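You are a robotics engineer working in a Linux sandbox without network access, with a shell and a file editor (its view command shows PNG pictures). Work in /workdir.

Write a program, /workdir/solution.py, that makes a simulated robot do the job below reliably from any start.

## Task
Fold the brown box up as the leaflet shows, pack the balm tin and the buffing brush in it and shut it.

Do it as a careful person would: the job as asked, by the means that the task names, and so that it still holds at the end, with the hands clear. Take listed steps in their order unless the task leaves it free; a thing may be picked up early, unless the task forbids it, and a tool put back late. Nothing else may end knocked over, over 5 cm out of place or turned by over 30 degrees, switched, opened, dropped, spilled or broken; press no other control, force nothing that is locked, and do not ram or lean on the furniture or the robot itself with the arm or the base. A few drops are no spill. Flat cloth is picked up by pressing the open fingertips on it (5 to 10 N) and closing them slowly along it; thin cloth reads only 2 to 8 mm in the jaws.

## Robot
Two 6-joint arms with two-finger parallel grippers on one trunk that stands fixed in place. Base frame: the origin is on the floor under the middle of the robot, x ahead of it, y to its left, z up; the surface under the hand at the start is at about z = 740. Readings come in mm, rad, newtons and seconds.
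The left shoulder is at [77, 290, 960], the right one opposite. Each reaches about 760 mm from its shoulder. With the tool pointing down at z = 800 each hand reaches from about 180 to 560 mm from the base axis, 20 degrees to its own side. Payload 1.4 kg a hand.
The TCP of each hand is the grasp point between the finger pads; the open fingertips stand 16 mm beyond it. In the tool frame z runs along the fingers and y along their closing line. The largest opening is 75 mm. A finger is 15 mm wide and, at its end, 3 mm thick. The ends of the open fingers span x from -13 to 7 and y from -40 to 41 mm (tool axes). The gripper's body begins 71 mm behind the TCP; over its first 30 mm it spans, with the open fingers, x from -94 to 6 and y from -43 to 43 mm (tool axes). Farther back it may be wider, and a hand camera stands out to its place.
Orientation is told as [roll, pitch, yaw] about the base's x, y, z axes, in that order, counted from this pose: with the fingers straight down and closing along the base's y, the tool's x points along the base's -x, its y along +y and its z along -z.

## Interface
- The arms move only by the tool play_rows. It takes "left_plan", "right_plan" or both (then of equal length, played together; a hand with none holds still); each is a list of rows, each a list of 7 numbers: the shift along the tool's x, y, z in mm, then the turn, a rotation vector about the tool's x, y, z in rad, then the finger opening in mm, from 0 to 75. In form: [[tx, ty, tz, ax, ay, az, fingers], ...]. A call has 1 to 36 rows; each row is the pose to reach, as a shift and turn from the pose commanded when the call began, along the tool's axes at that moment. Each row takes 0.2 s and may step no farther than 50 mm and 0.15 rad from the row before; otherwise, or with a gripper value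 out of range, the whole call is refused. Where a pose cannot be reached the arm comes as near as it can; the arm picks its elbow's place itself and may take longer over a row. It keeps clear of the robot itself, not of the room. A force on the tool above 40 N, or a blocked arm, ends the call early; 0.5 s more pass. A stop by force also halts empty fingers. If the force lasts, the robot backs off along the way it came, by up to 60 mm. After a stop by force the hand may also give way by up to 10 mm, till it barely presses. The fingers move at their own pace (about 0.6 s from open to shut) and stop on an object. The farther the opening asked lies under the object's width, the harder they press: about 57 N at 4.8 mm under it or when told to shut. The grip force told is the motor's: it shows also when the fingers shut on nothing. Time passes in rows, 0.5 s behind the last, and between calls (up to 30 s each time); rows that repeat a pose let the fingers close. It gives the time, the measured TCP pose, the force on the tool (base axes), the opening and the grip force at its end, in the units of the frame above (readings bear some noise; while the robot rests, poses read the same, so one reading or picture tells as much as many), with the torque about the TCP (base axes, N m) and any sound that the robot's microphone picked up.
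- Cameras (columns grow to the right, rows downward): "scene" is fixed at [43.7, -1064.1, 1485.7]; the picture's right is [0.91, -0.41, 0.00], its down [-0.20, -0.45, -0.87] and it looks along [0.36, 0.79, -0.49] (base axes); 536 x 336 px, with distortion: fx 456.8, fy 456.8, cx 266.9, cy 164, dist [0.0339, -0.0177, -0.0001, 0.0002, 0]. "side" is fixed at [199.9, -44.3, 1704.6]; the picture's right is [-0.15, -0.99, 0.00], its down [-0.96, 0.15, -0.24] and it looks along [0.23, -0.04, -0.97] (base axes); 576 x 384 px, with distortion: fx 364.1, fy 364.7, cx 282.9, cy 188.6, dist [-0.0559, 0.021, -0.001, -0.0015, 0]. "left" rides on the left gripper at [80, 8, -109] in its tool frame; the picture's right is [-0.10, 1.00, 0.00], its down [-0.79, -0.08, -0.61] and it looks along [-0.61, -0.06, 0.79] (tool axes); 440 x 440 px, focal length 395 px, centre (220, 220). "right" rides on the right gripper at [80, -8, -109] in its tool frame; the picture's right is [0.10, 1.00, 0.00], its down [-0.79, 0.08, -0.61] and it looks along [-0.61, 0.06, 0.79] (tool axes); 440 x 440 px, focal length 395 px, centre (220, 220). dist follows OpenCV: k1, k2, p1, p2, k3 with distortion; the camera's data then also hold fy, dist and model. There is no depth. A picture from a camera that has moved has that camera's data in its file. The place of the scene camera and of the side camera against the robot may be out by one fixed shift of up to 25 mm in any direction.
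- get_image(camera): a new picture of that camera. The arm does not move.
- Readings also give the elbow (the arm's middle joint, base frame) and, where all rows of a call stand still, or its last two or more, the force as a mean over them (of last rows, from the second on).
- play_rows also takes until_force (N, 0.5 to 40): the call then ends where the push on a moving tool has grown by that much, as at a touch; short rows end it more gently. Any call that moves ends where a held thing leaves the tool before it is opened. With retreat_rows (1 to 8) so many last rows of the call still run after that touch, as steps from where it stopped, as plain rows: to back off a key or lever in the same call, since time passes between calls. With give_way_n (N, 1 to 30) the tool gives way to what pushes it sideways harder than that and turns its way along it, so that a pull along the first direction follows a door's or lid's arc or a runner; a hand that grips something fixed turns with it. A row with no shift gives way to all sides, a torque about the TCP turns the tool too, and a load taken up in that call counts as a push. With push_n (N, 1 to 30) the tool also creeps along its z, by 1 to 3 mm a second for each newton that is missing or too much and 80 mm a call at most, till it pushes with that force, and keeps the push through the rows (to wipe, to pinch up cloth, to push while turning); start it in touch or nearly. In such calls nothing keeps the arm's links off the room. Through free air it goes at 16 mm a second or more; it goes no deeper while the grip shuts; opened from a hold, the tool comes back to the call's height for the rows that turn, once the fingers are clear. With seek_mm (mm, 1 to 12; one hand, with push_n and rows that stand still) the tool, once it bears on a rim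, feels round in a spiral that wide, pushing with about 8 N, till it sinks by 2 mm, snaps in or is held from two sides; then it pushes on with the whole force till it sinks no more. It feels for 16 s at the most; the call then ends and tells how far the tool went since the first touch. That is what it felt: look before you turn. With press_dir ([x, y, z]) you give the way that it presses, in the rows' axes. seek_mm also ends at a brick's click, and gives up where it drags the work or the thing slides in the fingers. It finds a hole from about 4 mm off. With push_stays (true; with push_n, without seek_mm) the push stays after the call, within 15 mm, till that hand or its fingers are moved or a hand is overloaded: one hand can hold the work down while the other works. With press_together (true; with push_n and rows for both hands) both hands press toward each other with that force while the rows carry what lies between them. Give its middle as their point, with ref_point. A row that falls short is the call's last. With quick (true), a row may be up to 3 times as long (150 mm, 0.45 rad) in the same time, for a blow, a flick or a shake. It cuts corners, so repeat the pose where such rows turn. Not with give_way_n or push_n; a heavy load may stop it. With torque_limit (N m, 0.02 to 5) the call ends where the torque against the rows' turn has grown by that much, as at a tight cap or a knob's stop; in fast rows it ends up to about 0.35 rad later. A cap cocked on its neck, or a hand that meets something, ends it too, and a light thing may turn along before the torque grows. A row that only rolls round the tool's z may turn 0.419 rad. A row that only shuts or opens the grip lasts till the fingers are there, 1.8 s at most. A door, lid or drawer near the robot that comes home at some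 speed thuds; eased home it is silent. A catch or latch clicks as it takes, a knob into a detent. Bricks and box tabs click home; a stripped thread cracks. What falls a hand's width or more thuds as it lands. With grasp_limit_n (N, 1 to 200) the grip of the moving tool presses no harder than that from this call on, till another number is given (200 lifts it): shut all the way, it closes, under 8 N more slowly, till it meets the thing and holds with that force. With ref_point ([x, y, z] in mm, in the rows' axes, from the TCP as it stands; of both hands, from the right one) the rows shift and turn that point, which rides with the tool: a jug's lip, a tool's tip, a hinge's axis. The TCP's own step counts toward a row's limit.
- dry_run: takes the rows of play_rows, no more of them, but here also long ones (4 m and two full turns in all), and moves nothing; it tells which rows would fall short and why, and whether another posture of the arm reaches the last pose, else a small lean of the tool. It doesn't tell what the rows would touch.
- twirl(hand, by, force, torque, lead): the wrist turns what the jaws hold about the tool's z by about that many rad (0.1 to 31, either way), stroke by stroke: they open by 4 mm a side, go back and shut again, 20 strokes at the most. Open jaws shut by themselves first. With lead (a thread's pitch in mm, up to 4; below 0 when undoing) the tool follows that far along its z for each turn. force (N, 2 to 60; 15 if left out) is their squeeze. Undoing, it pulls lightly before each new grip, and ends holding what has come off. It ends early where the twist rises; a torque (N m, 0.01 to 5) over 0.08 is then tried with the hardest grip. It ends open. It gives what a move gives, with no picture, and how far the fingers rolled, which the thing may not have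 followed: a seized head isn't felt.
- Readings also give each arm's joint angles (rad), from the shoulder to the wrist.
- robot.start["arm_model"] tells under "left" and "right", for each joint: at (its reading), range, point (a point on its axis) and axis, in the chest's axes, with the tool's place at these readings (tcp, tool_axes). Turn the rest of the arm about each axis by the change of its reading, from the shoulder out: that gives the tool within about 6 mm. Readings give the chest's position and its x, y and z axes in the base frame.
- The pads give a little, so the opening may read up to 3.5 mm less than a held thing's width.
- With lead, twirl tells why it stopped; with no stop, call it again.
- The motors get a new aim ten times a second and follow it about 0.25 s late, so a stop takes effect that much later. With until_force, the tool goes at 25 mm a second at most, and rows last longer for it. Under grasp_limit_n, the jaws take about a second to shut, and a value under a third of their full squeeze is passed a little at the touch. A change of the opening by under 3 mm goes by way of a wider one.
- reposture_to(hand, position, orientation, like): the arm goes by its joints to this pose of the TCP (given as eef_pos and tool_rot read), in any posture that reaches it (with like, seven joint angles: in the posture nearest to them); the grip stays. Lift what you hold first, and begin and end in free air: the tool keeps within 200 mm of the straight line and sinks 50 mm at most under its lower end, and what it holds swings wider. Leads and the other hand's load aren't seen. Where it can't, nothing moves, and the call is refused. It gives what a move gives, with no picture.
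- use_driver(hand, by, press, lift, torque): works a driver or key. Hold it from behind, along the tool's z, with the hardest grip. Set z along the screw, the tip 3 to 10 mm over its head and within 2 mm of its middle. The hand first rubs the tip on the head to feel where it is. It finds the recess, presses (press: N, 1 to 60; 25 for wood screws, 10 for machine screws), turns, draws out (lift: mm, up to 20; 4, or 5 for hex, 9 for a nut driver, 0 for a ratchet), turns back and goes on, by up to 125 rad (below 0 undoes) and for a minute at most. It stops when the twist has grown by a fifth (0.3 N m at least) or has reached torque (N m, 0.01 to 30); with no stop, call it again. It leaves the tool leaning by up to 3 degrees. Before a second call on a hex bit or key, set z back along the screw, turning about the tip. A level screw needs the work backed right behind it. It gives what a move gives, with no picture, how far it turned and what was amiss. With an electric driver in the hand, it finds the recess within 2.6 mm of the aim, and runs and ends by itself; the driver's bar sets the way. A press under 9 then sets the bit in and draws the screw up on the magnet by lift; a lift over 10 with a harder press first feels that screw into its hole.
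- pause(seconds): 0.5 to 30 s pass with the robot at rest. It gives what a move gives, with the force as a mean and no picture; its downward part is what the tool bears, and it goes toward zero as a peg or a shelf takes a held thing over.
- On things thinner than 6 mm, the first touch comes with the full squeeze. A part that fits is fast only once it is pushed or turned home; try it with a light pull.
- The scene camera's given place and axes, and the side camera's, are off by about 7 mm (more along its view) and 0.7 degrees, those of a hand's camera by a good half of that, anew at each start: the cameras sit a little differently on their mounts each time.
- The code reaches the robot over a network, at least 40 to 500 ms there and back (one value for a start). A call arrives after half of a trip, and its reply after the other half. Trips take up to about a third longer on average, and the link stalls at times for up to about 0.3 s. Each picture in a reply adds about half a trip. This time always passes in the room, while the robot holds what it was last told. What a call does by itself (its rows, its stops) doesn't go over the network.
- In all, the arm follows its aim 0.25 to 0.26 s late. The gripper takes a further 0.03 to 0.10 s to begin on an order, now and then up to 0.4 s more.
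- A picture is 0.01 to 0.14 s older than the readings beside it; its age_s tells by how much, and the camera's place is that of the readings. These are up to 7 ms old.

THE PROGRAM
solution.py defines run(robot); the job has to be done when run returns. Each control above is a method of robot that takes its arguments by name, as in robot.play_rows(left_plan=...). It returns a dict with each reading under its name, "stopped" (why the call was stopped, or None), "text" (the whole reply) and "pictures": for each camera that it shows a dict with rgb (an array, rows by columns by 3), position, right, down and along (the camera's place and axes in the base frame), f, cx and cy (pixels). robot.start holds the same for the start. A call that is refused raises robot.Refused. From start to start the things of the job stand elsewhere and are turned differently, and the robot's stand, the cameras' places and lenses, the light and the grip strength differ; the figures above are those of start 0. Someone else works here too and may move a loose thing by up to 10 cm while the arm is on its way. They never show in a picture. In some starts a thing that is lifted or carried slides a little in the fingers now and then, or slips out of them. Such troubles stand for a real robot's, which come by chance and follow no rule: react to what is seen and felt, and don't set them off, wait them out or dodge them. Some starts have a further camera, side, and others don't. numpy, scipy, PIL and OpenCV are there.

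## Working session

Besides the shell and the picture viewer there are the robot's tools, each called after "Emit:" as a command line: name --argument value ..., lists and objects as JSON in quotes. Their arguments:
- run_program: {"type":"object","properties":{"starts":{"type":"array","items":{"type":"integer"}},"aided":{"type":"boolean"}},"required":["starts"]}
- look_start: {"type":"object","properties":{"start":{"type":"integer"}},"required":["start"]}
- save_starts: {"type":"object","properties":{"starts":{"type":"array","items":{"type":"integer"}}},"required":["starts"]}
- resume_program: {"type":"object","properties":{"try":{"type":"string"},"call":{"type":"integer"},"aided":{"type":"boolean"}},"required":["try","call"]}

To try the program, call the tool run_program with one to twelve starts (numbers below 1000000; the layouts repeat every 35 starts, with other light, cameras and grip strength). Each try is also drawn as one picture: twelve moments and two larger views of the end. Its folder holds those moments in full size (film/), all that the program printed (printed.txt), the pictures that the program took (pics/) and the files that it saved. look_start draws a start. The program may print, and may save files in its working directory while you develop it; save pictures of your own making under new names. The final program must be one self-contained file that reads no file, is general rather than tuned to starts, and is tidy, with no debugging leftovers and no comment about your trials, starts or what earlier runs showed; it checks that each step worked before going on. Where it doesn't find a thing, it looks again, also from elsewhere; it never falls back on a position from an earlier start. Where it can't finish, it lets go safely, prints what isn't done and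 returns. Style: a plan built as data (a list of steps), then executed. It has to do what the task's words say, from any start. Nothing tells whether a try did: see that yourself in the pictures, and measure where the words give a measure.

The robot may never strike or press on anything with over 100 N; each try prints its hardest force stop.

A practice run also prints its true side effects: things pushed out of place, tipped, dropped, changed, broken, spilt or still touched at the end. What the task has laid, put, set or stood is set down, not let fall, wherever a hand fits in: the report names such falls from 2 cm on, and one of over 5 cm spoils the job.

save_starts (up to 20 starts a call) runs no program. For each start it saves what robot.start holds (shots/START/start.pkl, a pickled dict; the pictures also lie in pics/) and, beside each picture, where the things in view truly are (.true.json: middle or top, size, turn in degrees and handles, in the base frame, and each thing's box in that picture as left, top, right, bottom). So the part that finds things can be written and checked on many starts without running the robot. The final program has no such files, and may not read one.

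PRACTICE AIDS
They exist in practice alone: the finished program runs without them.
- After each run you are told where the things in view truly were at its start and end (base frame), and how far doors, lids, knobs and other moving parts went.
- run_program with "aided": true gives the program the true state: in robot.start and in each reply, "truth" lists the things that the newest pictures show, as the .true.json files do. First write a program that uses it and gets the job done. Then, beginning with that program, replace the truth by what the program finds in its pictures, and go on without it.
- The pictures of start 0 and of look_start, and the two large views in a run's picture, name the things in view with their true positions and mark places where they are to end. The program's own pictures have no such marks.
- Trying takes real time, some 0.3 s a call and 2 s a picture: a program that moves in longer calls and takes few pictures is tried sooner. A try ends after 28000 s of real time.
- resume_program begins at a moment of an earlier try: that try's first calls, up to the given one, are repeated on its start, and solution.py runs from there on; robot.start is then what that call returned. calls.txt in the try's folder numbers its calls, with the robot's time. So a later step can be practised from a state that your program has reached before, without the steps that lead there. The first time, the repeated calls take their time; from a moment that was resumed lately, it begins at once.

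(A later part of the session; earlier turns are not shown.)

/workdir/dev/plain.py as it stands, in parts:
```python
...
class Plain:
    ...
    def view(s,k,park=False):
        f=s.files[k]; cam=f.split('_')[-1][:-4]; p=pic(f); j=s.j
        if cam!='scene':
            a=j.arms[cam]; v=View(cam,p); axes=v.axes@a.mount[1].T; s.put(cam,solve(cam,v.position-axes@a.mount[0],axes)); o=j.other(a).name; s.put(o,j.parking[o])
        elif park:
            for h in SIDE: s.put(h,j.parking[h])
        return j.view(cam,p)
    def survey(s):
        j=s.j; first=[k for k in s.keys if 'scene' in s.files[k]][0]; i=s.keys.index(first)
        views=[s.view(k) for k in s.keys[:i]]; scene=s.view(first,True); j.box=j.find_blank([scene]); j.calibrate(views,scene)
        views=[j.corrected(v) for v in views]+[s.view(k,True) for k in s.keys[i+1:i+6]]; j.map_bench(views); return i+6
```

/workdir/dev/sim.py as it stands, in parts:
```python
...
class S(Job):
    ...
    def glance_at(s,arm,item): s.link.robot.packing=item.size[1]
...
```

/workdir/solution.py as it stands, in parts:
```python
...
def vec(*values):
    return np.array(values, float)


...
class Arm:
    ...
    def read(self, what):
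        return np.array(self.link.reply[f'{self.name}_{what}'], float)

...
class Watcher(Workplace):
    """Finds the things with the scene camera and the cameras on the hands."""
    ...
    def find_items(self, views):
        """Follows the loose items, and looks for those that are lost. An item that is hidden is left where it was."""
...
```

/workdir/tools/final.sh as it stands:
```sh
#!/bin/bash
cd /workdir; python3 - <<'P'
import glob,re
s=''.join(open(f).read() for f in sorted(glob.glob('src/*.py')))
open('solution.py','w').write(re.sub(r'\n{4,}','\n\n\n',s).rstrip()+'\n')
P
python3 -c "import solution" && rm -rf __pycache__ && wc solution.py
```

```bash
cd /workdir && export OMP_NUM_THREADS=1 OPENBLAS_NUM_THREADS=1 && cat > /tmp/a8.py <<'E'
exec(open('/workdir/dev/plain.py').read())
R=Plain('094_start170'); j=R.j; R.survey()
it=j.items['brush']; t=vec(626,-540,np.radians(150)); real=j.view
for k in (827,888,937,846):
    v=R.view(k); j.view=lambda *a:v
    for tu,d in ((False,0),(True,0),(False,-60)):
        it.place=t+vec(0,d,0); it.tumbled=tu
        try: Watcher.glance_at(j,j.arms['right'],it); P(k,tu,d,it.place.round(1))
        except Trouble as e: P(k,tu,d,e)
    it.place=t+vec(0,-60,0); j.find_items([v]); P('  follow',it.place)
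    j.view=real
E
python3 /tmp/a8.py & timeout 250 python3 dev/sim.py 26; wait; tools/final.sh; awk 'length>125' solution.py | wc -l
```

```text
827 False 0 [ 626.  -540.     2.6]
827 True 0 [ 626.  -540.     2.6]
827 False -60 the brush is not where it was
  follow [ 626.   -600.      2.62]
888 False 0 [ 626.  -540.     2.6]
888 True 0 [ 626.  -540.     2.6]
888 False -60 the brush is not where it was
  follow [ 626.   -600.      2.62]
937 False 0 [ 626.  -540.     2.6]
937 True 0 [ 626.  -540.     2.6]
937 False -60 the brush is not where it was
  follow [ 626.   -600.      2.62]
846 False 0 [ 623.5 -537.5    2.6]
846 True 0 [ 628.5 -540.     2.6]
846 False -60 the brush is not where it was
  follow [ 623.5  -537.5     2.62]
26 ok slides 9 asides 0 [404. 316.] -160 8 calls 348 cpu 95
  2776  16317 136237 solution.py
0
```

Emit:
run_program --starts '[201,205,236,240,193,206,192,195,185,178,208,197]'

```text
start 201: the program ran to its end; ended at 1437 s after 666 calls; force stops 1, the hardest at 42 N; side effects: none; picture: runs/096_start201/film.png
truly, at the start (base frame, mm): brown box middle [507.0, 288.0, 741.0], turned -140.0 degrees; balm tin middle [280.0, 276.0, 752.0], turned -46.0 degrees; brown box inside top [508.0, 287.0, 743.0], turned -140.0 degrees; buffing brush middle [532.0, 524.0, 754.0], turned -172.0 degrees; brown box right side middle [420.0, 216.0, 741.0], turned to 0.0 degrees (shut 90.0, open 0.0); brown box right back ear middle [480.0, 145.0, 741.0], turned to 0.0 degrees (shut 90.0, open 0.0); brown box right front ear middle [359.0, 289.0, 741.0], turned to -0.0 degrees (shut 90.0, open 0.0); brown box right lid wing middle [546.0, 81.0, 741.0], turned to 0.0 degrees (shut 90.0, open 0.0); brown box inner wall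 middle [416.0, 398.0, 741.0], turned to 0.0 degrees (shut 90.0, open 0.0); brown box back wall middle [567.0, 217.0, 741.0], turned to -0.0 degrees (shut 90.0, open 0.0); brown box front wall middle [447.0, 360.0, 741.0], turned to -0.0 degrees (shut 90.0, open 0.0); brown box wall top middle [431.0, 379.0, 741.0], turned to -0.0 degrees (shut 90.0, open 0.0); brown box lid middle [623.0, 149.0, 741.0], turned to 0.0 degrees (shut 90.0, open 0.0)
truly, at the end (base frame, mm): brown box middle [407.0, 282.0, 741.0], turned -154.0 degrees; balm tin middle [433.0, 317.0, 755.0], turned 114.0 degrees; brown box inside top [408.0, 280.0, 743.0], turned -154.0 degrees; buffing brush middle [369.0, 264.0, 757.0], turned 115.0 degrees; brown box right front ear middle [319.0, 315.0, 763.0], turned to 89.5 degrees (shut 90.0, open 0.0); brown box wall top middle [377.0, 344.0, 785.0], turned to 79.9 degrees (shut 90.0, open 0.0)
truly, parts that move: brown box right side turns from 90 (shut) to 0 (open) degrees: 0 at the start, 0 to 146.6 on the way, 89.7 at the end; brown box right back ear turns from 90 (shut) to 0 (open) degrees: 0 at the start, -24.7 to 158.3 on the way, 89.7 at the end; brown box right front ear turns from 90 (shut) to 0 (open) degrees: -0 at the start, -24.3 to 146 on the way, 89.5 at the end; brown box right lid wing turns from 90 (shut) to 0 (open) degrees: 0 at the start, 0 to 151.3 on the way, 89.2 at the end; brown box inner wall turns from 90 (shut) to 0 (open) degrees: 0 at the start, 0 to 123.1 on the way, 99 at the end; brown box back wall turns from 90 (shut) to 0 (open) degrees: -0 at the start, -1.4 to 90.8 on the way, 87.3 at the end; brown box front wall turns from 90 (shut) to 0 (open) degrees: -0 at the start, -0.4 to 93.7 on the way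, 89.4 at the end; brown box wall top turns from 90 (shut) to 0 (open) degrees: -0 at the start, -0 to 81.7 on the way, 79.9 at the end
Done: the sides are folded up.
Done: the ears are folded in.
While about to roll the front wall over: the left arm stopped (stopped in row 2 (left hand): the force on the tool passed its limit at 42 N (the readings are from after the stop); the commanded pose is now the measured one).
Done: the front wall is rolled over.
Done: the lid's wings are folded up.
Done: the lid's flap is folded up.
Done: the tin and the brush are packed.
While about to shut the lid: a place is out of the left arm's reach.
Done: the lid is shut.

start 205: the program ran to its end; ended at 1895 s after 735 calls; force stops 1, the hardest at 40 N; side effects: none; picture: runs/096_start205/film.png
truly, at the start (base frame, mm): brown box middle [374.0, -250.0, 741.0], turned 10.0 degrees; balm tin middle [374.0, 144.0, 752.0], turned 77.0 degrees; brown box inside top [374.0, -248.0, 743.0], turned 10.0 degrees; buffing brush middle [567.0, 47.0, 754.0], turned -37.0 degrees; brown box back wall middle [357.0, -158.0, 741.0], turned to -0.0 degrees (shut 90.0, open 0.0); brown box left side middle [263.0, -270.0, 741.0], turned to 0.0 degrees (shut 90.0, open 0.0); brown box left back ear middle [246.0, -179.0, 741.0], turned to 0.0 degrees (shut 90.0, open 0.0); brown box front wall middle [391.0, -341.0, 741.0], turned to -0.0 degrees (shut 90.0, open 0.0); brown box lid middle [341.0, -71.0, 741.0], turned to 0.0 degrees (shut 90.0, open 0.0); brown box right side middle [485.0, -229.0, 741.0], turned to 0.0 degrees (shut 90.0, open 0.0); brown box right back ear middle [468.0, -138.0, 741.0], turned to 0.0 degrees (shut 90.0, open 0.0); brown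 box left lid wing middle [239.0, -87.0, 741.0], turned to 0.0 degrees (shut 90.0, open 0.0); brown box left front ear middle [280.0, -364.0, 741.0], turned to -0.0 degrees (shut 90.0, open 0.0); brown box wall top middle [395.0, -366.0, 741.0], turned to -0.0 degrees (shut 90.0, open 0.0); brown box inner wall middle [400.0, -390.0, 741.0], turned to 0.0 degrees (shut 90.0, open 0.0); brown box right lid wing middle [442.0, -50.0, 741.0], turned to 0.0 degrees (shut 90.0, open 0.0)
truly, at the end (base frame, mm): brown box middle [333.0, 42.0, 741.0], turned 176.0 degrees; balm tin middle [298.0, 65.0, 755.0], turned -34.0 degrees; brown box inside top [333.0, 41.0, 743.0], turned 176.0 degrees; buffing brush middle [325.0, 7.0, 757.0], turned -4.0 degrees; buckle tab middle [280.0, -666.0, 755.0], turned -90.0 degrees; strap rest middle [280.0, -668.0, 746.0], turned -90.0 degrees
truly, parts that move: brown box back wall turns from 90 (shut) to 0 (open) degrees: -0 at the start, -1 to 90.7 on the way, 87.3 at the end; brown box left side turns from 90 (shut) to 0 (open) degrees: 0 at the start, 0 to 147 on the way, 89.7 at the end; brown box left back ear turns from 90 (shut) to 0 (open) degrees: 0 at the start, -26.1 to 158 on the way, 89.3 at the end; brown box front wall turns from 90 (shut) to 0 (open) degrees: -0 at the start, -2.8 to 91.5 on the way, 89.4 at the end; brown box lid turns from 90 (shut) to 0 (open) degrees: 0 at the start, -2.4 to 95.7 on the way, 95.6 at the end; brown box right side turns from 90 (shut) to 0 (open) degrees: 0 at the start, 0 to 147.3 on the way, 89.7 at the end; brown box right back ear turns from 90 (shut) to 0 (open) degrees: 0 at the start, -26.8 to 147.6 on the way, 89.3 at the end; brown box left lid wing turns from 90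 (shut) to 0 (open) degrees: 0 at the start, 0 to 152 on the way, 89.5 at the end
Done: the sides are folded up.
Done: the ears are folded in.
Done: the front wall is rolled over.
While about to lift the right wing off the table: the left arm stopped (stopped in row 1 (left hand): the force on the tool passed its limit at 40 N (the readings are from after the stop); the commanded pose is now the measured one).
Done: the lid's wings are folded up.
Done: the lid's flap is folded up.
Done: the tin and the brush are packed.
Done: the lid is shut.

start 236: the program ran to its end; ended at 1460 s after 684 calls; force stops 1, the hardest at 44 N; side effects: none; picture: runs/096_start236/film.png
truly, at the start (base frame, mm): brown box middle [507.0, 288.0, 741.0], turned -140.0 degrees; balm tin middle [280.0, 276.0, 752.0], turned -46.0 degrees; brown box inside top [508.0, 287.0, 743.0], turned -140.0 degrees; buffing brush middle [532.0, 524.0, 754.0], turned -172.0 degrees; brown box right side middle [420.0, 216.0, 741.0], turned to 0.0 degrees (shut 90.0, open 0.0); brown box right back ear middle [480.0, 145.0, 741.0], turned to 0.0 degrees (shut 90.0, open 0.0); brown box right front ear middle [359.0, 289.0, 741.0], turned to -0.0 degrees (shut 90.0, open 0.0); brown box right lid wing middle [546.0, 81.0, 741.0], turned to 0.0 degrees (shut 90.0, open 0.0); brown box back wall middle [567.0, 217.0, 741.0], turned to -0.0 degrees (shut 90.0, open 0.0); brown box inner wall middle [416.0, 398.0, 741.0], turned to 0.0 degrees (shut 90.0, open 0.0); brown box front wall middle [447.0, 360.0, 741.0], turned to -0.0 degrees (shut 90.0, open 0.0); brown box wall top middle [431.0, 379.0, 741.0], turned to -0.0 degrees (shut 90.0, open 0.0); brown box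 lid middle [623.0, 149.0, 741.0], turned to 0.0 degrees (shut 90.0, open 0.0)
truly, at the end (base frame, mm): brown box middle [412.0, 267.0, 741.0], turned -158.0 degrees; balm tin middle [436.0, 301.0, 755.0], turned 95.0 degrees; brown box inside top [413.0, 265.0, 743.0], turned -158.0 degrees; buffing brush middle [430.0, 238.0, 757.0], turned 23.0 degrees
truly, parts that move: brown box right side turns from 90 (shut) to 0 (open) degrees: 0 at the start, 0 to 146.9 on the way, 89.7 at the end; brown box right back ear turns from 90 (shut) to 0 (open) degrees: 0 at the start, -25.7 to 158.8 on the way, 89.3 at the end; brown box right front ear turns from 90 (shut) to 0 (open) degrees: -0 at the start, -25.3 to 145.8 on the way, 89.6 at the end; brown box right lid wing turns from 90 (shut) to 0 (open) degrees: 0 at the start, 0 to 154 on the way, 90.6 at the end; brown box back wall turns from 90 (shut) to 0 (open) degrees: -0 at the start, -1.4 to 90.8 on the way, 87.2 at the end; brown box inner wall turns from 90 (shut) to 0 (open) degrees: 0 at the start, 0 to 125.4 on the way, 100.4 at the end; brown box front wall turns from 90 (shut) to 0 (open) degrees: -0 at the start, -0.4 to 94.5 on the way, 89.5 at the end; brown box wall top turns from 90 (shut) to 0 (open) degrees: -0 at the start, -0 to 80.7 on the way, 78.4 at the end
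Done: the sides are folded up.
Done: the ears are folded in.
While about to roll the front wall over: the left arm stopped (stopped in row 2 (left hand): the force on the tool passed its limit at 44 N (the readings are from after the stop); the commanded pose is now the measured one).
Done: the front wall is rolled over.
Done: the lid's wings are folded up.
Done: the lid's flap is folded up.
Done: the tin and the brush are packed.
Done: the lid is shut.

start 240: the program ran to its end; ended at 1866 s after 784 calls; force stops 0; side effects: none; picture: runs/096_start240/film.png
truly, at the start (base frame, mm): brown box middle [374.0, -250.0, 741.0], turned 10.0 degrees; balm tin middle [374.0, 144.0, 752.0], turned 77.0 degrees; brown box inside top [374.0, -248.0, 743.0], turned 10.0 degrees; buffing brush middle [567.0, 47.0, 754.0], turned -37.0 degrees; brown box back wall middle [357.0, -158.0, 741.0], turned to -0.0 degrees (shut 90.0, open 0.0); brown box left side middle [263.0, -270.0, 741.0], turned to 0.0 degrees (shut 90.0, open 0.0); brown box left back ear middle [246.0, -179.0, 741.0], turned to 0.0 degrees (shut 90.0, open 0.0); brown box front wall middle [391.0, -341.0, 741.0], turned to -0.0 degrees (shut 90.0, open 0.0); brown box lid middle [341.0, -71.0, 741.0], turned to 0.0 degrees (shut 90.0, open 0.0); brown box right side middle [485.0, -229.0, 741.0], turned to 0.0 degrees (shut 90.0, open 0.0); brown box left front ear middle [280.0, -364.0, 741.0], turned to -0.0 degrees (shut 90.0, open 0.0); brown box right back ear middle [468.0, -138.0, 741.0], turned to 0.0 degrees (shut 90.0, open 0.0); brown box left lid wing middle [239.0, -87.0, 741.0], turned to 0.0 degrees (shut 90.0, open 0.0); brown box wall top middle [395.0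, -366.0, 741.0], turned to -0.0 degrees (shut 90.0, open 0.0); brown box inner wall middle [400.0, -390.0, 741.0], turned to 0.0 degrees (shut 90.0, open 0.0); brown box right lid wing middle [442.0, -50.0, 741.0], turned to 0.0 degrees (shut 90.0, open 0.0)
truly, at the end (base frame, mm): brown box middle [322.0, 114.0, 741.0], turned -169.0 degrees; balm tin middle [275.0, 128.0, 755.0], turned 29.0 degrees; brown box inside top [322.0, 112.0, 743.0], turned -169.0 degrees; buffing brush middle [308.0, 75.0, 761.0], turned -168.0 degrees; buckle tab middle [280.0, -666.0, 755.0], turned -90.0 degrees; strap rest middle [280.0, -668.0, 746.0], turned -90.0 degrees
truly, parts that move: brown box back wall turns from 90 (shut) to 0 (open) degrees: -0 at the start, -1.6 to 90.8 on the way, 87.2 at the end; brown box left side turns from 90 (shut) to 0 (open) degrees: 0 at the start, 0 to 147.2 on the way, 89.7 at the end; brown box left back ear turns from 90 (shut) to 0 (open) degrees: 0 at the start, -26.6 to 158.9 on the way, 89.3 at the end; brown box front wall turns from 90 (shut) to 0 (open) degrees: -0 at the start, -1.3 to 91.9 on the way, 89.4 at the end; brown box lid turns from 90 (shut) to 0 (open) degrees: 0 at the start, -0.5 to 95.7 on the way, 95.6 at the end; brown box right side turns from 90 (shut) to 0 (open) degrees: 0 at the start, 0 to 146.7 on the way, 89.7 at the end; brown box left front ear turns from 90 (shut) to 0 (open) degrees: -0 at the start, -26.1 to 146.3 on the way, 89.5 at the end; brown box right back ear turns from 90 (shut) to 0 (open) degrees: 0 at the start, -25 to 159.1 on the way, 89.3 at the end
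Done: the sides are folded up.
Done: the ears are folded in.
Done: the front wall is rolled over.
Done: the lid's wings are folded up.
Done: the lid's flap is folded up.
Done: the tin and the brush are packed.
Done: the lid is shut.

start 193: the program ran to its end; ended at 2063 s after 842 calls; force stops 0; side effects: none; picture: runs/096_start193/film.png
truly, at the start (base frame, mm): brown box middle [383.0, -266.0, 741.0], turned 152.0 degrees; balm tin middle [263.0, -5.0, 752.0], turned 168.0 degrees; brown box inside top [382.0, -267.0, 743.0], turned 152.0 degrees; buffing brush middle [382.0, 25.0, 754.0], turned -62.0 degrees; brown box right back ear middle [240.0, -295.0, 741.0], turned to 0.0 degrees (shut 90.0, open 0.0); brown box right side middle [283.0, -213.0, 741.0], turned to 0.0 degrees (shut 90.0, open 0.0); brown box back wall middle [340.0, -348.0, 741.0], turned to -0.0 degrees (shut 90.0, open 0.0); brown box right lid wing middle [206.0, -381.0, 741.0], turned to 0.0 degrees (shut 90.0, open 0.0); brown box lid middle [299.0, -426.0, 741.0], turned to 0.0 degrees (shut 90.0, open 0.0); brown box right front ear middle [327.0, -129.0, 741.0], turned to -0.0 degrees (shut 90.0, open 0.0); brown box lid flap middle [260.0, -500.0, 741.0], turned to 0.0 degrees (shut 90.0, open 0.0); brown box front wall middle [427.0, -183.0, 741.0], turned to -0.0 degrees (shut 90.0, open 0.0); brown box left back ear middle [440.0, -400.0, 741.0], turned to 0.0 degrees (shut 90.0, open 0.0); brown box left lid wing middle [389.0, -476.0, 741.0], turned to 0.0 degrees (shut 90.0, open 0.0); brown box left side middle [483.0, -318.0, 741.0], turned to 0.0 degrees (shut 90.0, open 0.0); brown box wall top middle [438.0, -161.0, 741.0], turned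 to -0.0 degrees (shut 90.0, open 0.0)
truly, at the end (base frame, mm): brown box middle [356.0, 3.0, 741.0], turned 172.0 degrees; balm tin middle [388.0, 8.0, 755.0], turned 35.0 degrees; brown box inside top [356.0, 1.0, 743.0], turned 172.0 degrees; buffing brush middle [312.0, -1.0, 757.0], turned -98.0 degrees; buckle tab middle [280.0, -766.0, 755.0], turned -90.0 degrees; strap rest middle [280.0, -768.0, 746.0], turned -90.0 degrees
truly, parts that move: brown box right back ear turns from 90 (shut) to 0 (open) degrees: 0 at the start, -26.3 to 148.5 on the way, 89.3 at the end; brown box right side turns from 90 (shut) to 0 (open) degrees: 0 at the start, 0 to 147.1 on the way, 89.7 at the end; brown box back wall turns from 90 (shut) to 0 (open) degrees: -0 at the start, -2 to 90.7 on the way, 87.3 at the end; brown box right lid wing turns from 90 (shut) to 0 (open) degrees: 0 at the start, 0 to 154.3 on the way, 90.9 at the end; brown box lid turns from 90 (shut) to 0 (open) degrees: 0 at the start, -3.2 to 95.6 on the way, 95.6 at the end; brown box right front ear turns from 90 (shut) to 0 (open) degrees: -0 at the start, -25.8 to 137.4 on the way, 89.5 at the end; brown box lid flap turns from 90 (shut) to 0 (open) degrees: 0 at the start, 0 to 116.9 on the way, 83.9 at the end; brown box front wall turns from 90 (shut) to 0 (open) degrees: -0 at the start, -2.3 to 91.7 on the way, 89.3 at the end
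Done: the sides are folded up.
Done: the ears are folded in.
Done: the front wall is rolled over.
Done: the lid's wings are folded up.
Done: the lid's flap is folded up.
Done: the tin and the brush are packed.
Done: the lid is shut.

start 206: the program ran to its end; ended at 1715 s after 774 calls; force stops 2, the hardest at 40 N; side effects: none; picture: runs/096_start206/film.png
truly, at the start (base frame, mm): brown box middle [422.0, -185.0, 741.0], turned -177.0 degrees; balm tin middle [359.0, 41.0, 752.0], turned -15.0 degrees; brown box inside top [422.0, -187.0, 743.0], turned -177.0 degrees; buffing brush middle [312.0, 149.0, 754.0], turned -13.0 degrees; brown box right side middle [309.0, -192.0, 741.0], turned to 0.0 degrees (shut 90.0, open 0.0); brown box right back ear middle [314.0, -285.0, 741.0], turned to 0.0 degrees (shut 90.0, open 0.0); brown box right front ear middle [303.0, -97.0, 741.0], turned to -0.0 degrees (shut 90.0, open 0.0); brown box front wall middle [416.0, -92.0, 741.0], turned to -0.0 degrees (shut 90.0, open 0.0); brown box back wall middle [427.0, -279.0, 741.0], turned to -0.0 degrees (shut 90.0, open 0.0); brown box wall top middle [415.0, -68.0, 741.0], turned to -0.0 degrees (shut 90.0, open 0.0); brown box right lid wing middle [330.0, -375.0, 741.0], turned to 0.0 degrees (shut 90.0, open 0.0); brown box inner wall middle [413.0, -43.0, 741.0], turned to 0.0 degrees (shut 90.0, open 0.0); brown box lid middle [432.0, -366.0, 741.0], turned to 0.0 degrees (shut 90.0, open 0.0); brown box left side middle [535.0, -179.0, 741.0], turned to 0.0 degrees (shut 90.0, open 0.0); brown box left back ear middle [540.0, -271.0, 741.0], turned to 0.0 degrees (shut 90.0, open 0.0); brown box left front ear middle [529.0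, -84.0, 741.0], turned to -0.0 degrees (shut 90.0, open 0.0)
truly, at the end (base frame, mm): brown box middle [362.0, -46.0, 741.0], turned -3.0 degrees; balm tin middle [324.0, -65.0, 755.0], turned 28.0 degrees; brown box inside top [362.0, -44.0, 743.0], turned -3.0 degrees; buffing brush middle [406.0, -49.0, 757.0], turned -93.0 degrees; buckle tab middle [330.0, -666.0, 755.0], turned -90.0 degrees; strap rest middle [330.0, -668.0, 746.0], turned -90.0 degrees
truly, parts that move: brown box right side turns from 90 (shut) to 0 (open) degrees: 0 at the start, 0 to 147.2 on the way, 89.7 at the end; brown box right back ear turns from 90 (shut) to 0 (open) degrees: 0 at the start, -26.6 to 146.8 on the way, 89.3 at the end; brown box right front ear turns from 90 (shut) to 0 (open) degrees: -0 at the start, -26.1 to 144.8 on the way, 89.5 at the end; brown box front wall turns from 90 (shut) to 0 (open) degrees: -0 at the start, -0.4 to 91.5 on the way, 89.3 at the end; brown box back wall turns from 90 (shut) to 0 (open) degrees: -0 at the start, -2.7 to 90.7 on the way, 87.2 at the end; brown box wall top turns from 90 (shut) to 0 (open) degrees: -0 at the start, -0 to 97.5 on the way, 86.9 at the end; brown box right lid wing turns from 90 (shut) to 0 (open) degrees: 0 at the start, 0 to 151 on the way, 88.8 at the end; brown box inner wall turns from 90 (shut) to 0 (open) degrees: 0 at the start, -0.2 to 108.5 on the way, 92.2 at the end
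Done: the sides are folded up.
Done: the ears are folded in.
Done: the front wall is rolled over.
While about to lift the right wing off the table: the left arm stopped (stopped in row 1 (left hand): the force on the tool passed its limit at 40 N (the readings are from after the stop); the commanded pose is now the measured one).
While about to lift the right wing off the table: the left arm stopped (stopped in row 1 (left hand): the force on the tool passed its limit at 40 N (the readings are from after the stop); the commanded pose is now the measured one).
Done: the lid's wings are folded up.
Done: the lid's flap is folded up.
Done: the tin and the brush are packed.
Done: the lid is shut.

start 192: the program ran to its end; ended at 1492 s after 698 calls; force stops 1, the hardest at 44 N; side effects: none; picture: runs/096_start192/film.png
truly, at the start (base frame, mm): brown box middle [460.0, -143.0, 741.0], turned -164.0 degrees; balm tin middle [312.0, 211.0, 752.0], turned -38.0 degrees; brown box inside top [461.0, -145.0, 743.0], turned -164.0 degrees; buffing brush middle [416.0, 74.0, 754.0], turned -7.0 degrees; brown box right side middle [352.0, -174.0, 741.0], turned to 0.0 degrees (shut 90.0, open 0.0); brown box right back ear middle [377.0, -263.0, 741.0], turned to 0.0 degrees (shut 90.0, open 0.0); brown box right front ear middle [326.0, -83.0, 741.0], turned to -0.0 degrees (shut 90.0, open 0.0); brown box back wall middle [486.0, -233.0, 741.0], turned to -0.0 degrees (shut 90.0, open 0.0); brown box right lid wing middle [412.0, -348.0, 741.0], turned to 0.0 degrees (shut 90.0, open 0.0); brown box front wall middle [435.0, -53.0, 741.0], turned to -0.0 degrees (shut 90.0, open 0.0); brown box inner wall middle [421.0, -6.0, 741.0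], turned to 0.0 degrees (shut 90.0, open 0.0); brown box wall top middle [428.0, -30.0, 741.0], turned to -0.0 degrees (shut 90.0, open 0.0); brown box lid middle [510.0, -317.0, 741.0], turned to 0.0 degrees (shut 90.0, open 0.0); brown box left side middle [569.0, -112.0, 741.0], turned to 0.0 degrees (shut 90.0, open 0.0); brown box left back ear middle [594.0, -201.0, 741.0], turned to 0.0 degrees (shut 90.0, open 0.0); brown box left front ear middle [543.0, -20.0, 741.0], turned to -0.0 degrees (shut 90.0, open 0.0)
truly, at the end (base frame, mm): brown box middle [396.0, 159.0, 741.0], turned -177.0 degrees; balm tin middle [359.0, 148.0, 755.0], turned -125.0 degrees; brown box inside top [396.0, 157.0, 743.0], turned -177.0 degrees; buffing brush middle [439.0, 149.0, 757.0], turned 94.0 degrees; buckle tab middle [330.0, -616.0, 755.0], turned -90.0 degrees; strap rest middle [330.0, -618.0, 746.0], turned -90.0 degrees
truly, parts that move: brown box right side turns from 90 (shut) to 0 (open) degrees: 0 at the start, 0 to 146.3 on the way, 89.7 at the end; brown box right back ear turns from 90 (shut) to 0 (open) degrees: 0 at the start, -23.8 to 149.5 on the way, 89.4 at the end; brown box right front ear turns from 90 (shut) to 0 (open) degrees: -0 at the start, -23.3 to 146.5 on the way, 89.5 at the end; brown box back wall turns from 90 (shut) to 0 (open) degrees: -0 at the start, -2.7 to 90.7 on the way, 87.2 at the end; brown box right lid wing turns from 90 (shut) to 0 (open) degrees: 0 at the start, 0 to 151 on the way, 89.3 at the end; brown box front wall turns from 90 (shut) to 0 (open) degrees: -0 at the start, -0.3 to 93.2 on the way, 89.4 at the end; brown box inner wall turns from 90 (shut) to 0 (open) degrees: 0 at the start, -0.7 to 122.4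 on the way, 97.4 at the end; brown box wall top turns from 90 (shut) to 0 (open) degrees: -0 at the start, -0 to 84 on the way, 81.5 at the end
While about to lift the left side off the table: the fingers missed the right side.
Done: the sides are folded up.
Done: the ears are folded in.
While about to roll the front wall over: the right arm stopped (stopped in row 3 (right hand): the force on the tool passed its limit at 44 N (the readings are from after the stop); the commanded pose is now the measured one).
Done: the front wall is rolled over.
Done: the lid's wings are folded up.
Done: the lid's flap is folded up.
Done: the tin and the brush are packed.
Done: the lid is shut.

start 195: the program ran to its end; ended at 1815 s after 710 calls; force stops 0; side effects: none; picture: runs/096_start195/film.png
truly, at the start (base frame, mm): brown box middle [527.0, -208.0, 741.0], turned 150.0 degrees; balm tin middle [426.0, -7.0, 752.0], turned 63.0 degrees; brown box inside top [527.0, -210.0, 743.0], turned 150.0 degrees; buffing brush middle [651.0, 103.0, 754.0], turned 7.0 degrees; brown box lid flap middle [395.0, -437.0, 741.0], turned to 0.0 degrees (shut 90.0, open 0.0); brown box right lid wing middle [346.0, -316.0, 741.0], turned to 0.0 degrees (shut 90.0, open 0.0); brown box lid middle [437.0, -365.0, 741.0], turned to 0.0 degrees (shut 90.0, open 0.0); buckle tab middle [430.0, -666.0, 755.0], turned -90.0 degrees; strap rest middle [430.0, -668.0, 746.0], turned -90.0 degrees; brown box right back ear middle [383.0, -232.0, 741.0], turned to 0.0 degrees (shut 90.0, open 0.0); brown box left lid wing middle [525.0, -419.0, 741.0], turned to 0.0 degrees (shut 90.0, open 0.0); brown box back wall middle [481.0, -289.0, 741.0], turned to -0.0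 degrees (shut 90.0, open 0.0)
truly, at the end (base frame, mm): brown box middle [434.0, -126.0, 741.0], turned -6.0 degrees; balm tin middle [396.0, -132.0, 755.0], turned 150.0 degrees; brown box inside top [434.0, -124.0, 743.0], turned -6.0 degrees; buffing brush middle [481.0, -127.0, 757.0], turned 83.0 degrees
truly, parts that move: brown box lid flap turns from 90 (shut) to 0 (open) degrees: 0 at the start, 0 to 111.3 on the way, 84 at the end; brown box right lid wing turns from 90 (shut) to 0 (open) degrees: 0 at the start, 0 to 151.8 on the way, 89.3 at the end; brown box lid turns from 90 (shut) to 0 (open) degrees: 0 at the start, -0.8 to 95.6 on the way, 95.6 at the end; brown box right back ear turns from 90 (shut) to 0 (open) degrees: 0 at the start, -27.8 to 157.8 on the way, 89.3 at the end; brown box left lid wing turns from 90 (shut) to 0 (open) degrees: 0 at the start, 0 to 152.6 on the way, 89.7 at the end; brown box back wall turns from 90 (shut) to 0 (open) degrees: -0 at the start, -1.7 to 90.7 on the way, 87.2 at the end; brown box right front ear turns from 90 (shut) to 0 (open) degrees: -0 at the start, -27.5 to 144.4 on the way, 89.5 at the end; brown box right side turns from 90 (shut) to 0 (open) degrees: 0 at the start, 0 to 147.6 on the way, 89.7 at the end
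Done: the sides are folded up.
While about to fold the left back ear: an item has moved.
Done: the ears are folded in.
Done: the front wall is rolled over.
Done: the lid's wings are folded up.
Done: the lid's flap is folded up.
Done: the tin and the brush are packed.
Done: the lid is shut.

start 185: the program ran to its end; ended at 1715 s after 790 calls; force stops 0; side effects: none; picture: runs/096_start185/film.png
truly, at the start (base frame, mm): brown box middle [506.0, -308.0, 741.0], turned -156.0 degrees; balm tin middle [487.0, -28.0, 752.0], turned 1.0 degrees; brown box inside top [507.0, -310.0, 743.0], turned -156.0 degrees; buffing brush middle [607.0, -11.0, 754.0], turned -39.0 degrees; brown box right front ear middle [364.0, -267.0, 741.0], turned to -0.0 degrees (shut 90.0, open 0.0); brown box right side middle [403.0, -354.0, 741.0], turned to 0.0 degrees (shut 90.0, open 0.0); brown box wall top middle [458.0, -200.0, 741.0], turned to -0.0 degrees (shut 90.0, open 0.0); brown box inner wall middle [448.0, -178.0, 741.0], turned to 0.0 degrees (shut 90.0, open 0.0); brown box front wall middle [468.0, -223.0, 741.0], turned to -0.0 degrees (shut 90.0, open 0.0); brown box right back ear middle [440.0, -439.0, 741.0], turned to 0.0 degrees (shut 90.0, open 0.0); brown box back wall middle [544.0, -394.0, 741.0], turned to -0.0 degrees (shut 90.0, open 0.0); brown box left front ear middle [570.0, -175.0, 741.0], turned to -0.0 degrees (shut 90.0, open 0.0); brown box right lid wing middle [486.0, -518.0, 741.0], turned to 0.0 degrees (shut 90.0, open 0.0); brown box left side middle [609.0, -262.0, 741.0], turned to 0.0 degrees (shut 90.0, open 0.0); brown box lid middle [580.0, -474.0, 741.0], turned to 0.0 degrees (shut 90.0, open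 0.0)
truly, at the end (base frame, mm): brown box middle [475.0, -33.0, 741.0], turned 179.0 degrees; balm tin middle [443.0, -11.0, 755.0], turned -151.0 degrees; brown box inside top [475.0, -35.0, 743.0], turned 179.0 degrees; buffing brush middle [500.0, -52.0, 757.0], turned -113.0 degrees
truly, parts that move: brown box right front ear turns from 90 (shut) to 0 (open) degrees: -0 at the start, -23.1 to 137.1 on the way, 89.5 at the end; brown box right side turns from 90 (shut) to 0 (open) degrees: 0 at the start, 0 to 146.1 on the way, 89.8 at the end; brown box wall top turns from 90 (shut) to 0 (open) degrees: -0 at the start, -0 to 83.1 on the way, 80.6 at the end; brown box inner wall turns from 90 (shut) to 0 (open) degrees: 0 at the start, -1.1 to 122.7 on the way, 98.3 at the end; brown box front wall turns from 90 (shut) to 0 (open) degrees: -0 at the start, -1.5 to 91.6 on the way, 89.4 at the end; brown box right back ear turns from 90 (shut) to 0 (open) degrees: 0 at the start, -23.5 to 156.1 on the way, 90.9 at the end; brown box back wall turns from 90 (shut) to 0 (open) degrees: -0 at the start, -3.2 to 90.7 on the way, 87.4 at the end; brown box left front ear turns from 90 (shut) to 0 (open) degrees: -0 at the start, -27.8 to 145.4 on the way, 89.5 at the end
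Done: the sides are folded up.
Done: the ears are folded in.
While about to roll the front wall over: the hands would be in each other's way.
While about to roll the front wall over: the hands would be in each other's way.
While about to roll the front wall over: there is no free way for the right hand.
Done: the front wall is rolled over.
Done: the lid's wings are folded up.
Done: the lid's flap is folded up.
Done: the tin and the brush are packed.
While about to shut the lid: a place is out of the right arm's reach.
Done: the lid is shut.

start 178: the program ran to its end; ended at 1508 s after 634 calls; force stops 0; side effects: none; picture: runs/096_start178/film.png
truly, at the start (base frame, mm): brown box middle [431.0, -93.0, 741.0], turned 144.0 degrees; balm tin middle [441.0, 124.0, 752.0], turned -102.0 degrees; brown box inside top [430.0, -94.0, 743.0], turned 144.0 degrees; buffing brush middle [564.0, 168.0, 754.0], turned -71.0 degrees; brown box right back ear middle [285.0, -100.0, 741.0], turned to 0.0 degrees (shut 90.0, open 0.0); brown box back wall middle [375.0, -168.0, 741.0], turned to -0.0 degrees (shut 90.0, open 0.0); brown box right lid wing middle [238.0, -180.0, 741.0], turned to 0.0 degrees (shut 90.0, open 0.0); brown box lid middle [323.0, -239.0, 741.0], turned to -0.0 degrees (shut 90.0, open 0.0); brown box right side middle [339.0, -26.0, 741.0], turned to 0.0 degrees (shut 90.0, open 0.0); brown box lid flap middle [274.0, -306.0, 741.0], turned to 0.0 degrees (shut 90.0, open 0.0); brown box left back ear middle [467.0, -234.0, 741.0], turned to 0.0 degrees (shut 90.0, open 0.0); brown box left lid wing middle [405.0, -302.0, 741.0], turned to 0.0 degrees (shut 90.0, open 0.0); brown box right front ear middle [396.0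, 51.0, 741.0], turned to -0.0 degrees (shut 90.0, open 0.0); brown box left side middle [522.0, -160.0, 741.0], turned to 0.0 degrees (shut 90.0, open 0.0); brown box front wall middle [486.0, -18.0, 741.0], turned to -0.0 degrees (shut 90.0, open 0.0); brown box wall top middle [501.0, 3.0, 741.0], turned to -0.0 degrees (shut 90.0, open 0.0)
truly, at the end (base frame, mm): brown box middle [356.0, -38.0, 741.0], turned -168.0 degrees; balm tin middle [385.0, -10.0, 755.0], turned 121.0 degrees; brown box inside top [356.0, -40.0, 743.0], turned -168.0 degrees; buffing brush middle [361.0, -70.0, 757.0], turned 13.0 degrees; buckle tab middle [330.0, -616.0, 755.0], turned -90.0 degrees; strap rest middle [330.0, -618.0, 746.0], turned -90.0 degrees
truly, parts that move: brown box right back ear turns from 90 (shut) to 0 (open) degrees: 0 at the start, -27.1 to 158.7 on the way, 89.4 at the end; brown box back wall turns from 90 (shut) to 0 (open) degrees: -0 at the start, -1.3 to 90.7 on the way, 87.3 at the end; brown box right lid wing turns from 90 (shut) to 0 (open) degrees: 0 at the start, 0 to 150.7 on the way, 89.4 at the end; brown box lid turns from 90 (shut) to 0 (open) degrees: -0 at the start, -0.4 to 95.6 on the way, 95.6 at the end; brown box right side turns from 90 (shut) to 0 (open) degrees: 0 at the start, 0 to 147.4 on the way, 91.1 at the end; brown box lid flap turns from 90 (shut) to 0 (open) degrees: 0 at the start, 0 to 113.2 on the way, 83.9 at the end; brown box left back ear turns from 90 (shut) to 0 (open) degrees: 0 at the start, -27.8 to 159.5 on the way, 89.4 at the end; brown box left lid wing turns from 90 (shut) to 0 (open) degrees: 0 at the start, 0 to 151.5 on the way, 89.8 at the end
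Done: the sides are folded up.
Done: the ears are folded in.
Done: the front wall is rolled over.
Done: the lid's wings are folded up.
Done: the lid's flap is folded up.
Done: the tin and the brush are packed.
Done: the lid is shut.

start 208: the program ran to its end; ended at 1576 s after 668 calls; force stops 0; side effects: none; picture: runs/096_start208/film.png
truly, at the start (base frame, mm): brown box middle [410.0, -238.0, 741.0], turned -171.0 degrees; balm tin middle [324.0, 51.0, 752.0], turned -40.0 degrees; brown box inside top [410.0, -240.0, 743.0], turned -171.0 degrees; buffing brush middle [578.0, -16.0, 754.0], turned -168.0 degrees; brown box right side middle [298.0, -255.0, 741.0], turned to 0.0 degrees (shut 90.0, open 0.0); brown box back wall middle [424.0, -330.0, 741.0], turned to -0.0 degrees (shut 90.0, open 0.0); brown box right back ear middle [313.0, -347.0, 741.0], turned to 0.0 degrees (shut 90.0, open 0.0); brown box front wall middle [396.0, -146.0, 741.0], turned to -0.0 degrees (shut 90.0, open 0.0); brown box right front ear middle [284.0, -161.0, 741.0], turned to -0.0 degrees (shut 90.0, open 0.0); brown box wall top middle [392.0, -121.0, 741.0], turned to -0.0 degrees (shut 90.0, open 0.0); brown box inner wall middle [388.0, -97.0, 741.0], turned to 0.0 degrees (shut 90.0, open 0.0); brown box left side middle [522.0, -221.0, 741.0], turned to 0.0 degrees (shut 90.0, open 0.0); brown box lid middle [438.0, -417.0, 741.0], turned to 0.0 degrees (shut 90.0, open 0.0); brown box right lid wing middle [336.0, -436.0, 741.0], turned to 0.0 degrees (shut 90.0, open 0.0); brown box left back ear middle [536.0, -312.0, 741.0], turned to 0.0 degrees (shut 90.0, open 0.0); brown box left front ear middle [507.0, -127.0, 741.0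], turned to -0.0 degrees (shut 90.0, open 0.0)
truly, at the end (base frame, mm): brown box middle [360.0, 57.0, 741.0], turned -179.0 degrees; balm tin middle [388.0, 77.0, 755.0], turned -39.0 degrees; brown box inside top [360.0, 55.0, 743.0], turned -179.0 degrees; buffing brush middle [322.0, 51.0, 757.0], turned 75.0 degrees; buckle tab middle [330.0, -716.0, 755.0], turned -90.0 degrees; strap rest middle [330.0, -718.0, 746.0], turned -90.0 degrees
truly, parts that move: brown box right side turns from 90 (shut) to 0 (open) degrees: 0 at the start, 0 to 147.4 on the way, 89.7 at the end; brown box back wall turns from 90 (shut) to 0 (open) degrees: -0 at the start, -2 to 90.8 on the way, 87.3 at the end; brown box right back ear turns from 90 (shut) to 0 (open) degrees: 0 at the start, -27.1 to 148.5 on the way, 89.5 at the end; brown box front wall turns from 90 (shut) to 0 (open) degrees: -0 at the start, -0.6 to 90.9 on the way, 89.4 at the end; brown box right front ear turns from 90 (shut) to 0 (open) degrees: -0 at the start, -26.6 to 147.6 on the way, 89.5 at the end; brown box wall top turns from 90 (shut) to 0 (open) degrees: -0 at the start, -0 to 97.5 on the way, 83.2 at the end; brown box inner wall turns from 90 (shut) to 0 (open) degrees: 0 at the start, -0.3 to 111.6 on the way, 95.8 at the end; brown box left side turns from 90 (shut) to 0 (open) degrees: 0 at the start, 0 to 147.2 on the way, 89.7 at the end
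Done: the sides are folded up.
Done: the ears are folded in.
Done: the front wall is rolled over.
Done: the lid's wings are folded up.
Done: the lid's flap is folded up.
Done: the tin and the brush are packed.
Done: the lid is shut.

start 197: the program ran to its end; ended at 675 s after 254 calls; force stops 0; side effects: none; picture: runs/096_start197/film.png
truly, at the start (base frame, mm): brown box middle [346.0, -163.0, 741.0], turned -157.0 degrees; balm tin middle [261.0, 89.0, 752.0], turned -95.0 degrees; brown box inside top [347.0, -165.0, 743.0], turned -157.0 degrees; buffing brush middle [382.0, 73.0, 754.0], turned 140.0 degrees; brown box inner wall middle [291.0, -32.0, 741.0], turned to 0.0 degrees (shut 90.0, open 0.0); brown box wall top middle [300.0, -54.0, 741.0], turned to -0.0 degrees (shut 90.0, open 0.0); brown box left front ear middle [413.0, -32.0, 741.0], turned to -0.0 degrees (shut 90.0, open 0.0); brown box front wall middle [310.0, -77.0, 741.0], turned to -0.0 degrees (shut 90.0, open 0.0); brown box right side middle [242.0, -207.0, 741.0], turned to 0.0 degrees (shut 90.0, open 0.0); brown box right front ear middle [205.0, -119.0, 741.0], turned to -0.0 degrees (shut 90.0, open 0.0); brown box back wall middle [382.0, -249.0, 741.0], turned to -0.0 degrees (shut 90.0, open 0.0); brown box right back ear middle [278.0, -293.0, 741.0], turned to 0.0 degrees (shut 90.0, open 0.0); brown box left side middle [450.0, -120.0, 741.0], turned to 0.0 degrees (shut 90.0, open 0.0); brown box left back ear middle [486.0, -205.0, 741.0], turned to 0.0 degrees (shut 90.0, open 0.0); brown box lid middle [416.0, -331.0, 741.0], turned to 0.0 degrees (shut 90.0, open 0.0); brown box right lid wing middle [322.0, -373.0, 741.0], turned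 to 0.0 degrees (shut 90.0, open 0.0)
truly, at the end (base frame, mm): brown box middle [335.0, -189.0, 741.0], turned -157.0 degrees; balm tin middle [261.0, 89.0, 752.0], turned -95.0 degrees; brown box inside top [335.0, -190.0, 743.0], turned -157.0 degrees; buffing brush middle [442.0, -537.0, 754.0], turned -149.0 degrees; buckle tab middle [280.0, -666.0, 755.0], turned -90.0 degrees; strap rest middle [280.0, -668.0, 746.0], turned -90.0 degrees; brown box right lid wing middle [311.0, -398.0, 742.0], turned to 0.7 degrees (shut 90.0, open 0.0); brown box right back ear middle [268.0, -317.0, 750.0], turned to 0.2 degrees (shut 90.0, open 0.0)
truly, parts that move: brown box inner wall turns from 90 (shut) to 0 (open) degrees: 0 at the start, 0 to 0 on the way, -0 at the end; brown box wall top turns from 90 (shut) to 0 (open) degrees: -0 at the start, -0 to -0 on the way, -0 at the end; brown box left front ear turns from 90 (shut) to 0 (open) degrees: -0 at the start, -0 to -0 on the way, -0 at the end; brown box front wall turns from 90 (shut) to 0 (open) degrees: -0 at the start, -0 to 0.2 on the way, 0.2 at the end; brown box right side turns from 90 (shut) to 0 (open) degrees: 0 at the start, 0 to 47.9 on the way, 22.1 at the end; brown box right front ear turns from 90 (shut) to 0 (open) degrees: -0 at the start, -0 to 0.1 on the way, 0.1 at the end; brown box back wall turns from 90 (shut) to 0 (open) degrees: -0 at the start, -0.2 to 0.3 on the way, 0.1 at the end; brown box right back ear turns from 90 (shut) to 0 (open) degrees: 0 at the start, 0 to 0.2 on the way, 0.2 at the end
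While about to fold the left side: a place is out of the left arm's reach.
While about to fold the left side: a place is out of the left arm's reach.
While about to fold the left side: a place is out of the left arm's reach.
While about to fold the left side: a place is out of the left arm's reach.
While about to fold the right side: a place is out of the left arm's reach.
While letting go, a place is out of the left arm's reach.
While about to fold the right side: a place is out of the left arm's reach.
While about to fold the right side: a place is out of the left arm's reach.
While about to fold the left side: a place is out of the left arm's reach.
While about to fold the right side: a place is out of the left arm's reach.
While about to fold the right side: a place is out of the left arm's reach.
While about to fold the right side: a place is out of the left arm's reach.
While about to fold the right side: a place is out of the left arm's reach.
While about to fold the right side: a place is out of the left arm's reach.
While about to fold the right side: a place is out of the left arm's reach.
While about to fold the right side: a place is out of the left arm's reach.
While about to fold the right side: a place is out of the left arm's reach.
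While about to fold the right side: a place is out of the left arm's reach.
While about to fold the right side: a place is out of the left arm's reach.
Giving up, as it did not manage to fold the right side. Not done: the sides are folded up; the ears are folded in; the front wall is rolled over; the lid's wings are folded up; the lid's flap is folded up; the tin and the brush are packed; the lid is shut.
```

```bash
cd /workdir; cp -r src old/src_096; cp solution.py old/solution_096.py; wc -l src/*.py solution.py; ls runs | tail -15; cat runs/096_start197/printed.txt
```

```text
   101 src/a_math.py
   164 src/b_kin.py
   187 src/c_box.py
   226 src/d_arm.py
   242 src/e_moves.py
    59 src/f_room.py
   199 src/g_plan.py
   461 src/h_vision.py
   159 src/i1_work.py
   254 src/i2_look.py
   321 src/i3_job.py
   393 src/j_steps.py
    12 src/k_run.py
  2776 solution.py
  5554 total
094_start173
094_start174
094_start181
096_start178
096_start185
096_start192
096_start193
096_start195
096_start197
096_start201
096_start205
096_start206
096_start208
096_start236
096_start240
While about to fold the left side: a place is out of the left arm's reach.
While about to fold the left side: a place is out of the left arm's reach.
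While about to fold the left side: a place is out of the left arm's reach.
While about to fold the left side: a place is out of the left arm's reach.
While about to fold the right side: a place is out of the left arm's reach.
While letting go, a place is out of the left arm's reach.
While about to fold the right side: a place is out of the left arm's reach.
While about to fold the right side: a place is out of the left arm's reach.
While about to fold the left side: a place is out of the left arm's reach.
While about to fold the right side: a place is out of the left arm's reach.
While about to fold the right side: a place is out of the left arm's reach.
While about to fold the right side: a place is out of the left arm's reach.
While about to fold the right side: a place is out of the left arm's reach.
While about to fold the right side: a place is out of the left arm's reach.
While about to fold the right side: a place is out of the left arm's reach.
While about to fold the right side: a place is out of the left arm's reach.
While about to fold the right side: a place is out of the left arm's reach.
While about to fold the right side: a place is out of the left arm's reach.
While about to fold the right side: a place is out of the left arm's reach.
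Giving up, as it did not manage to fold the right side. Not done: the sides are folded up; the ears are folded in; the front wall is rolled over; the lid's wings are folded up; the lid's flap is folded up; the tin and the brush are packed; the lid is shut.
```

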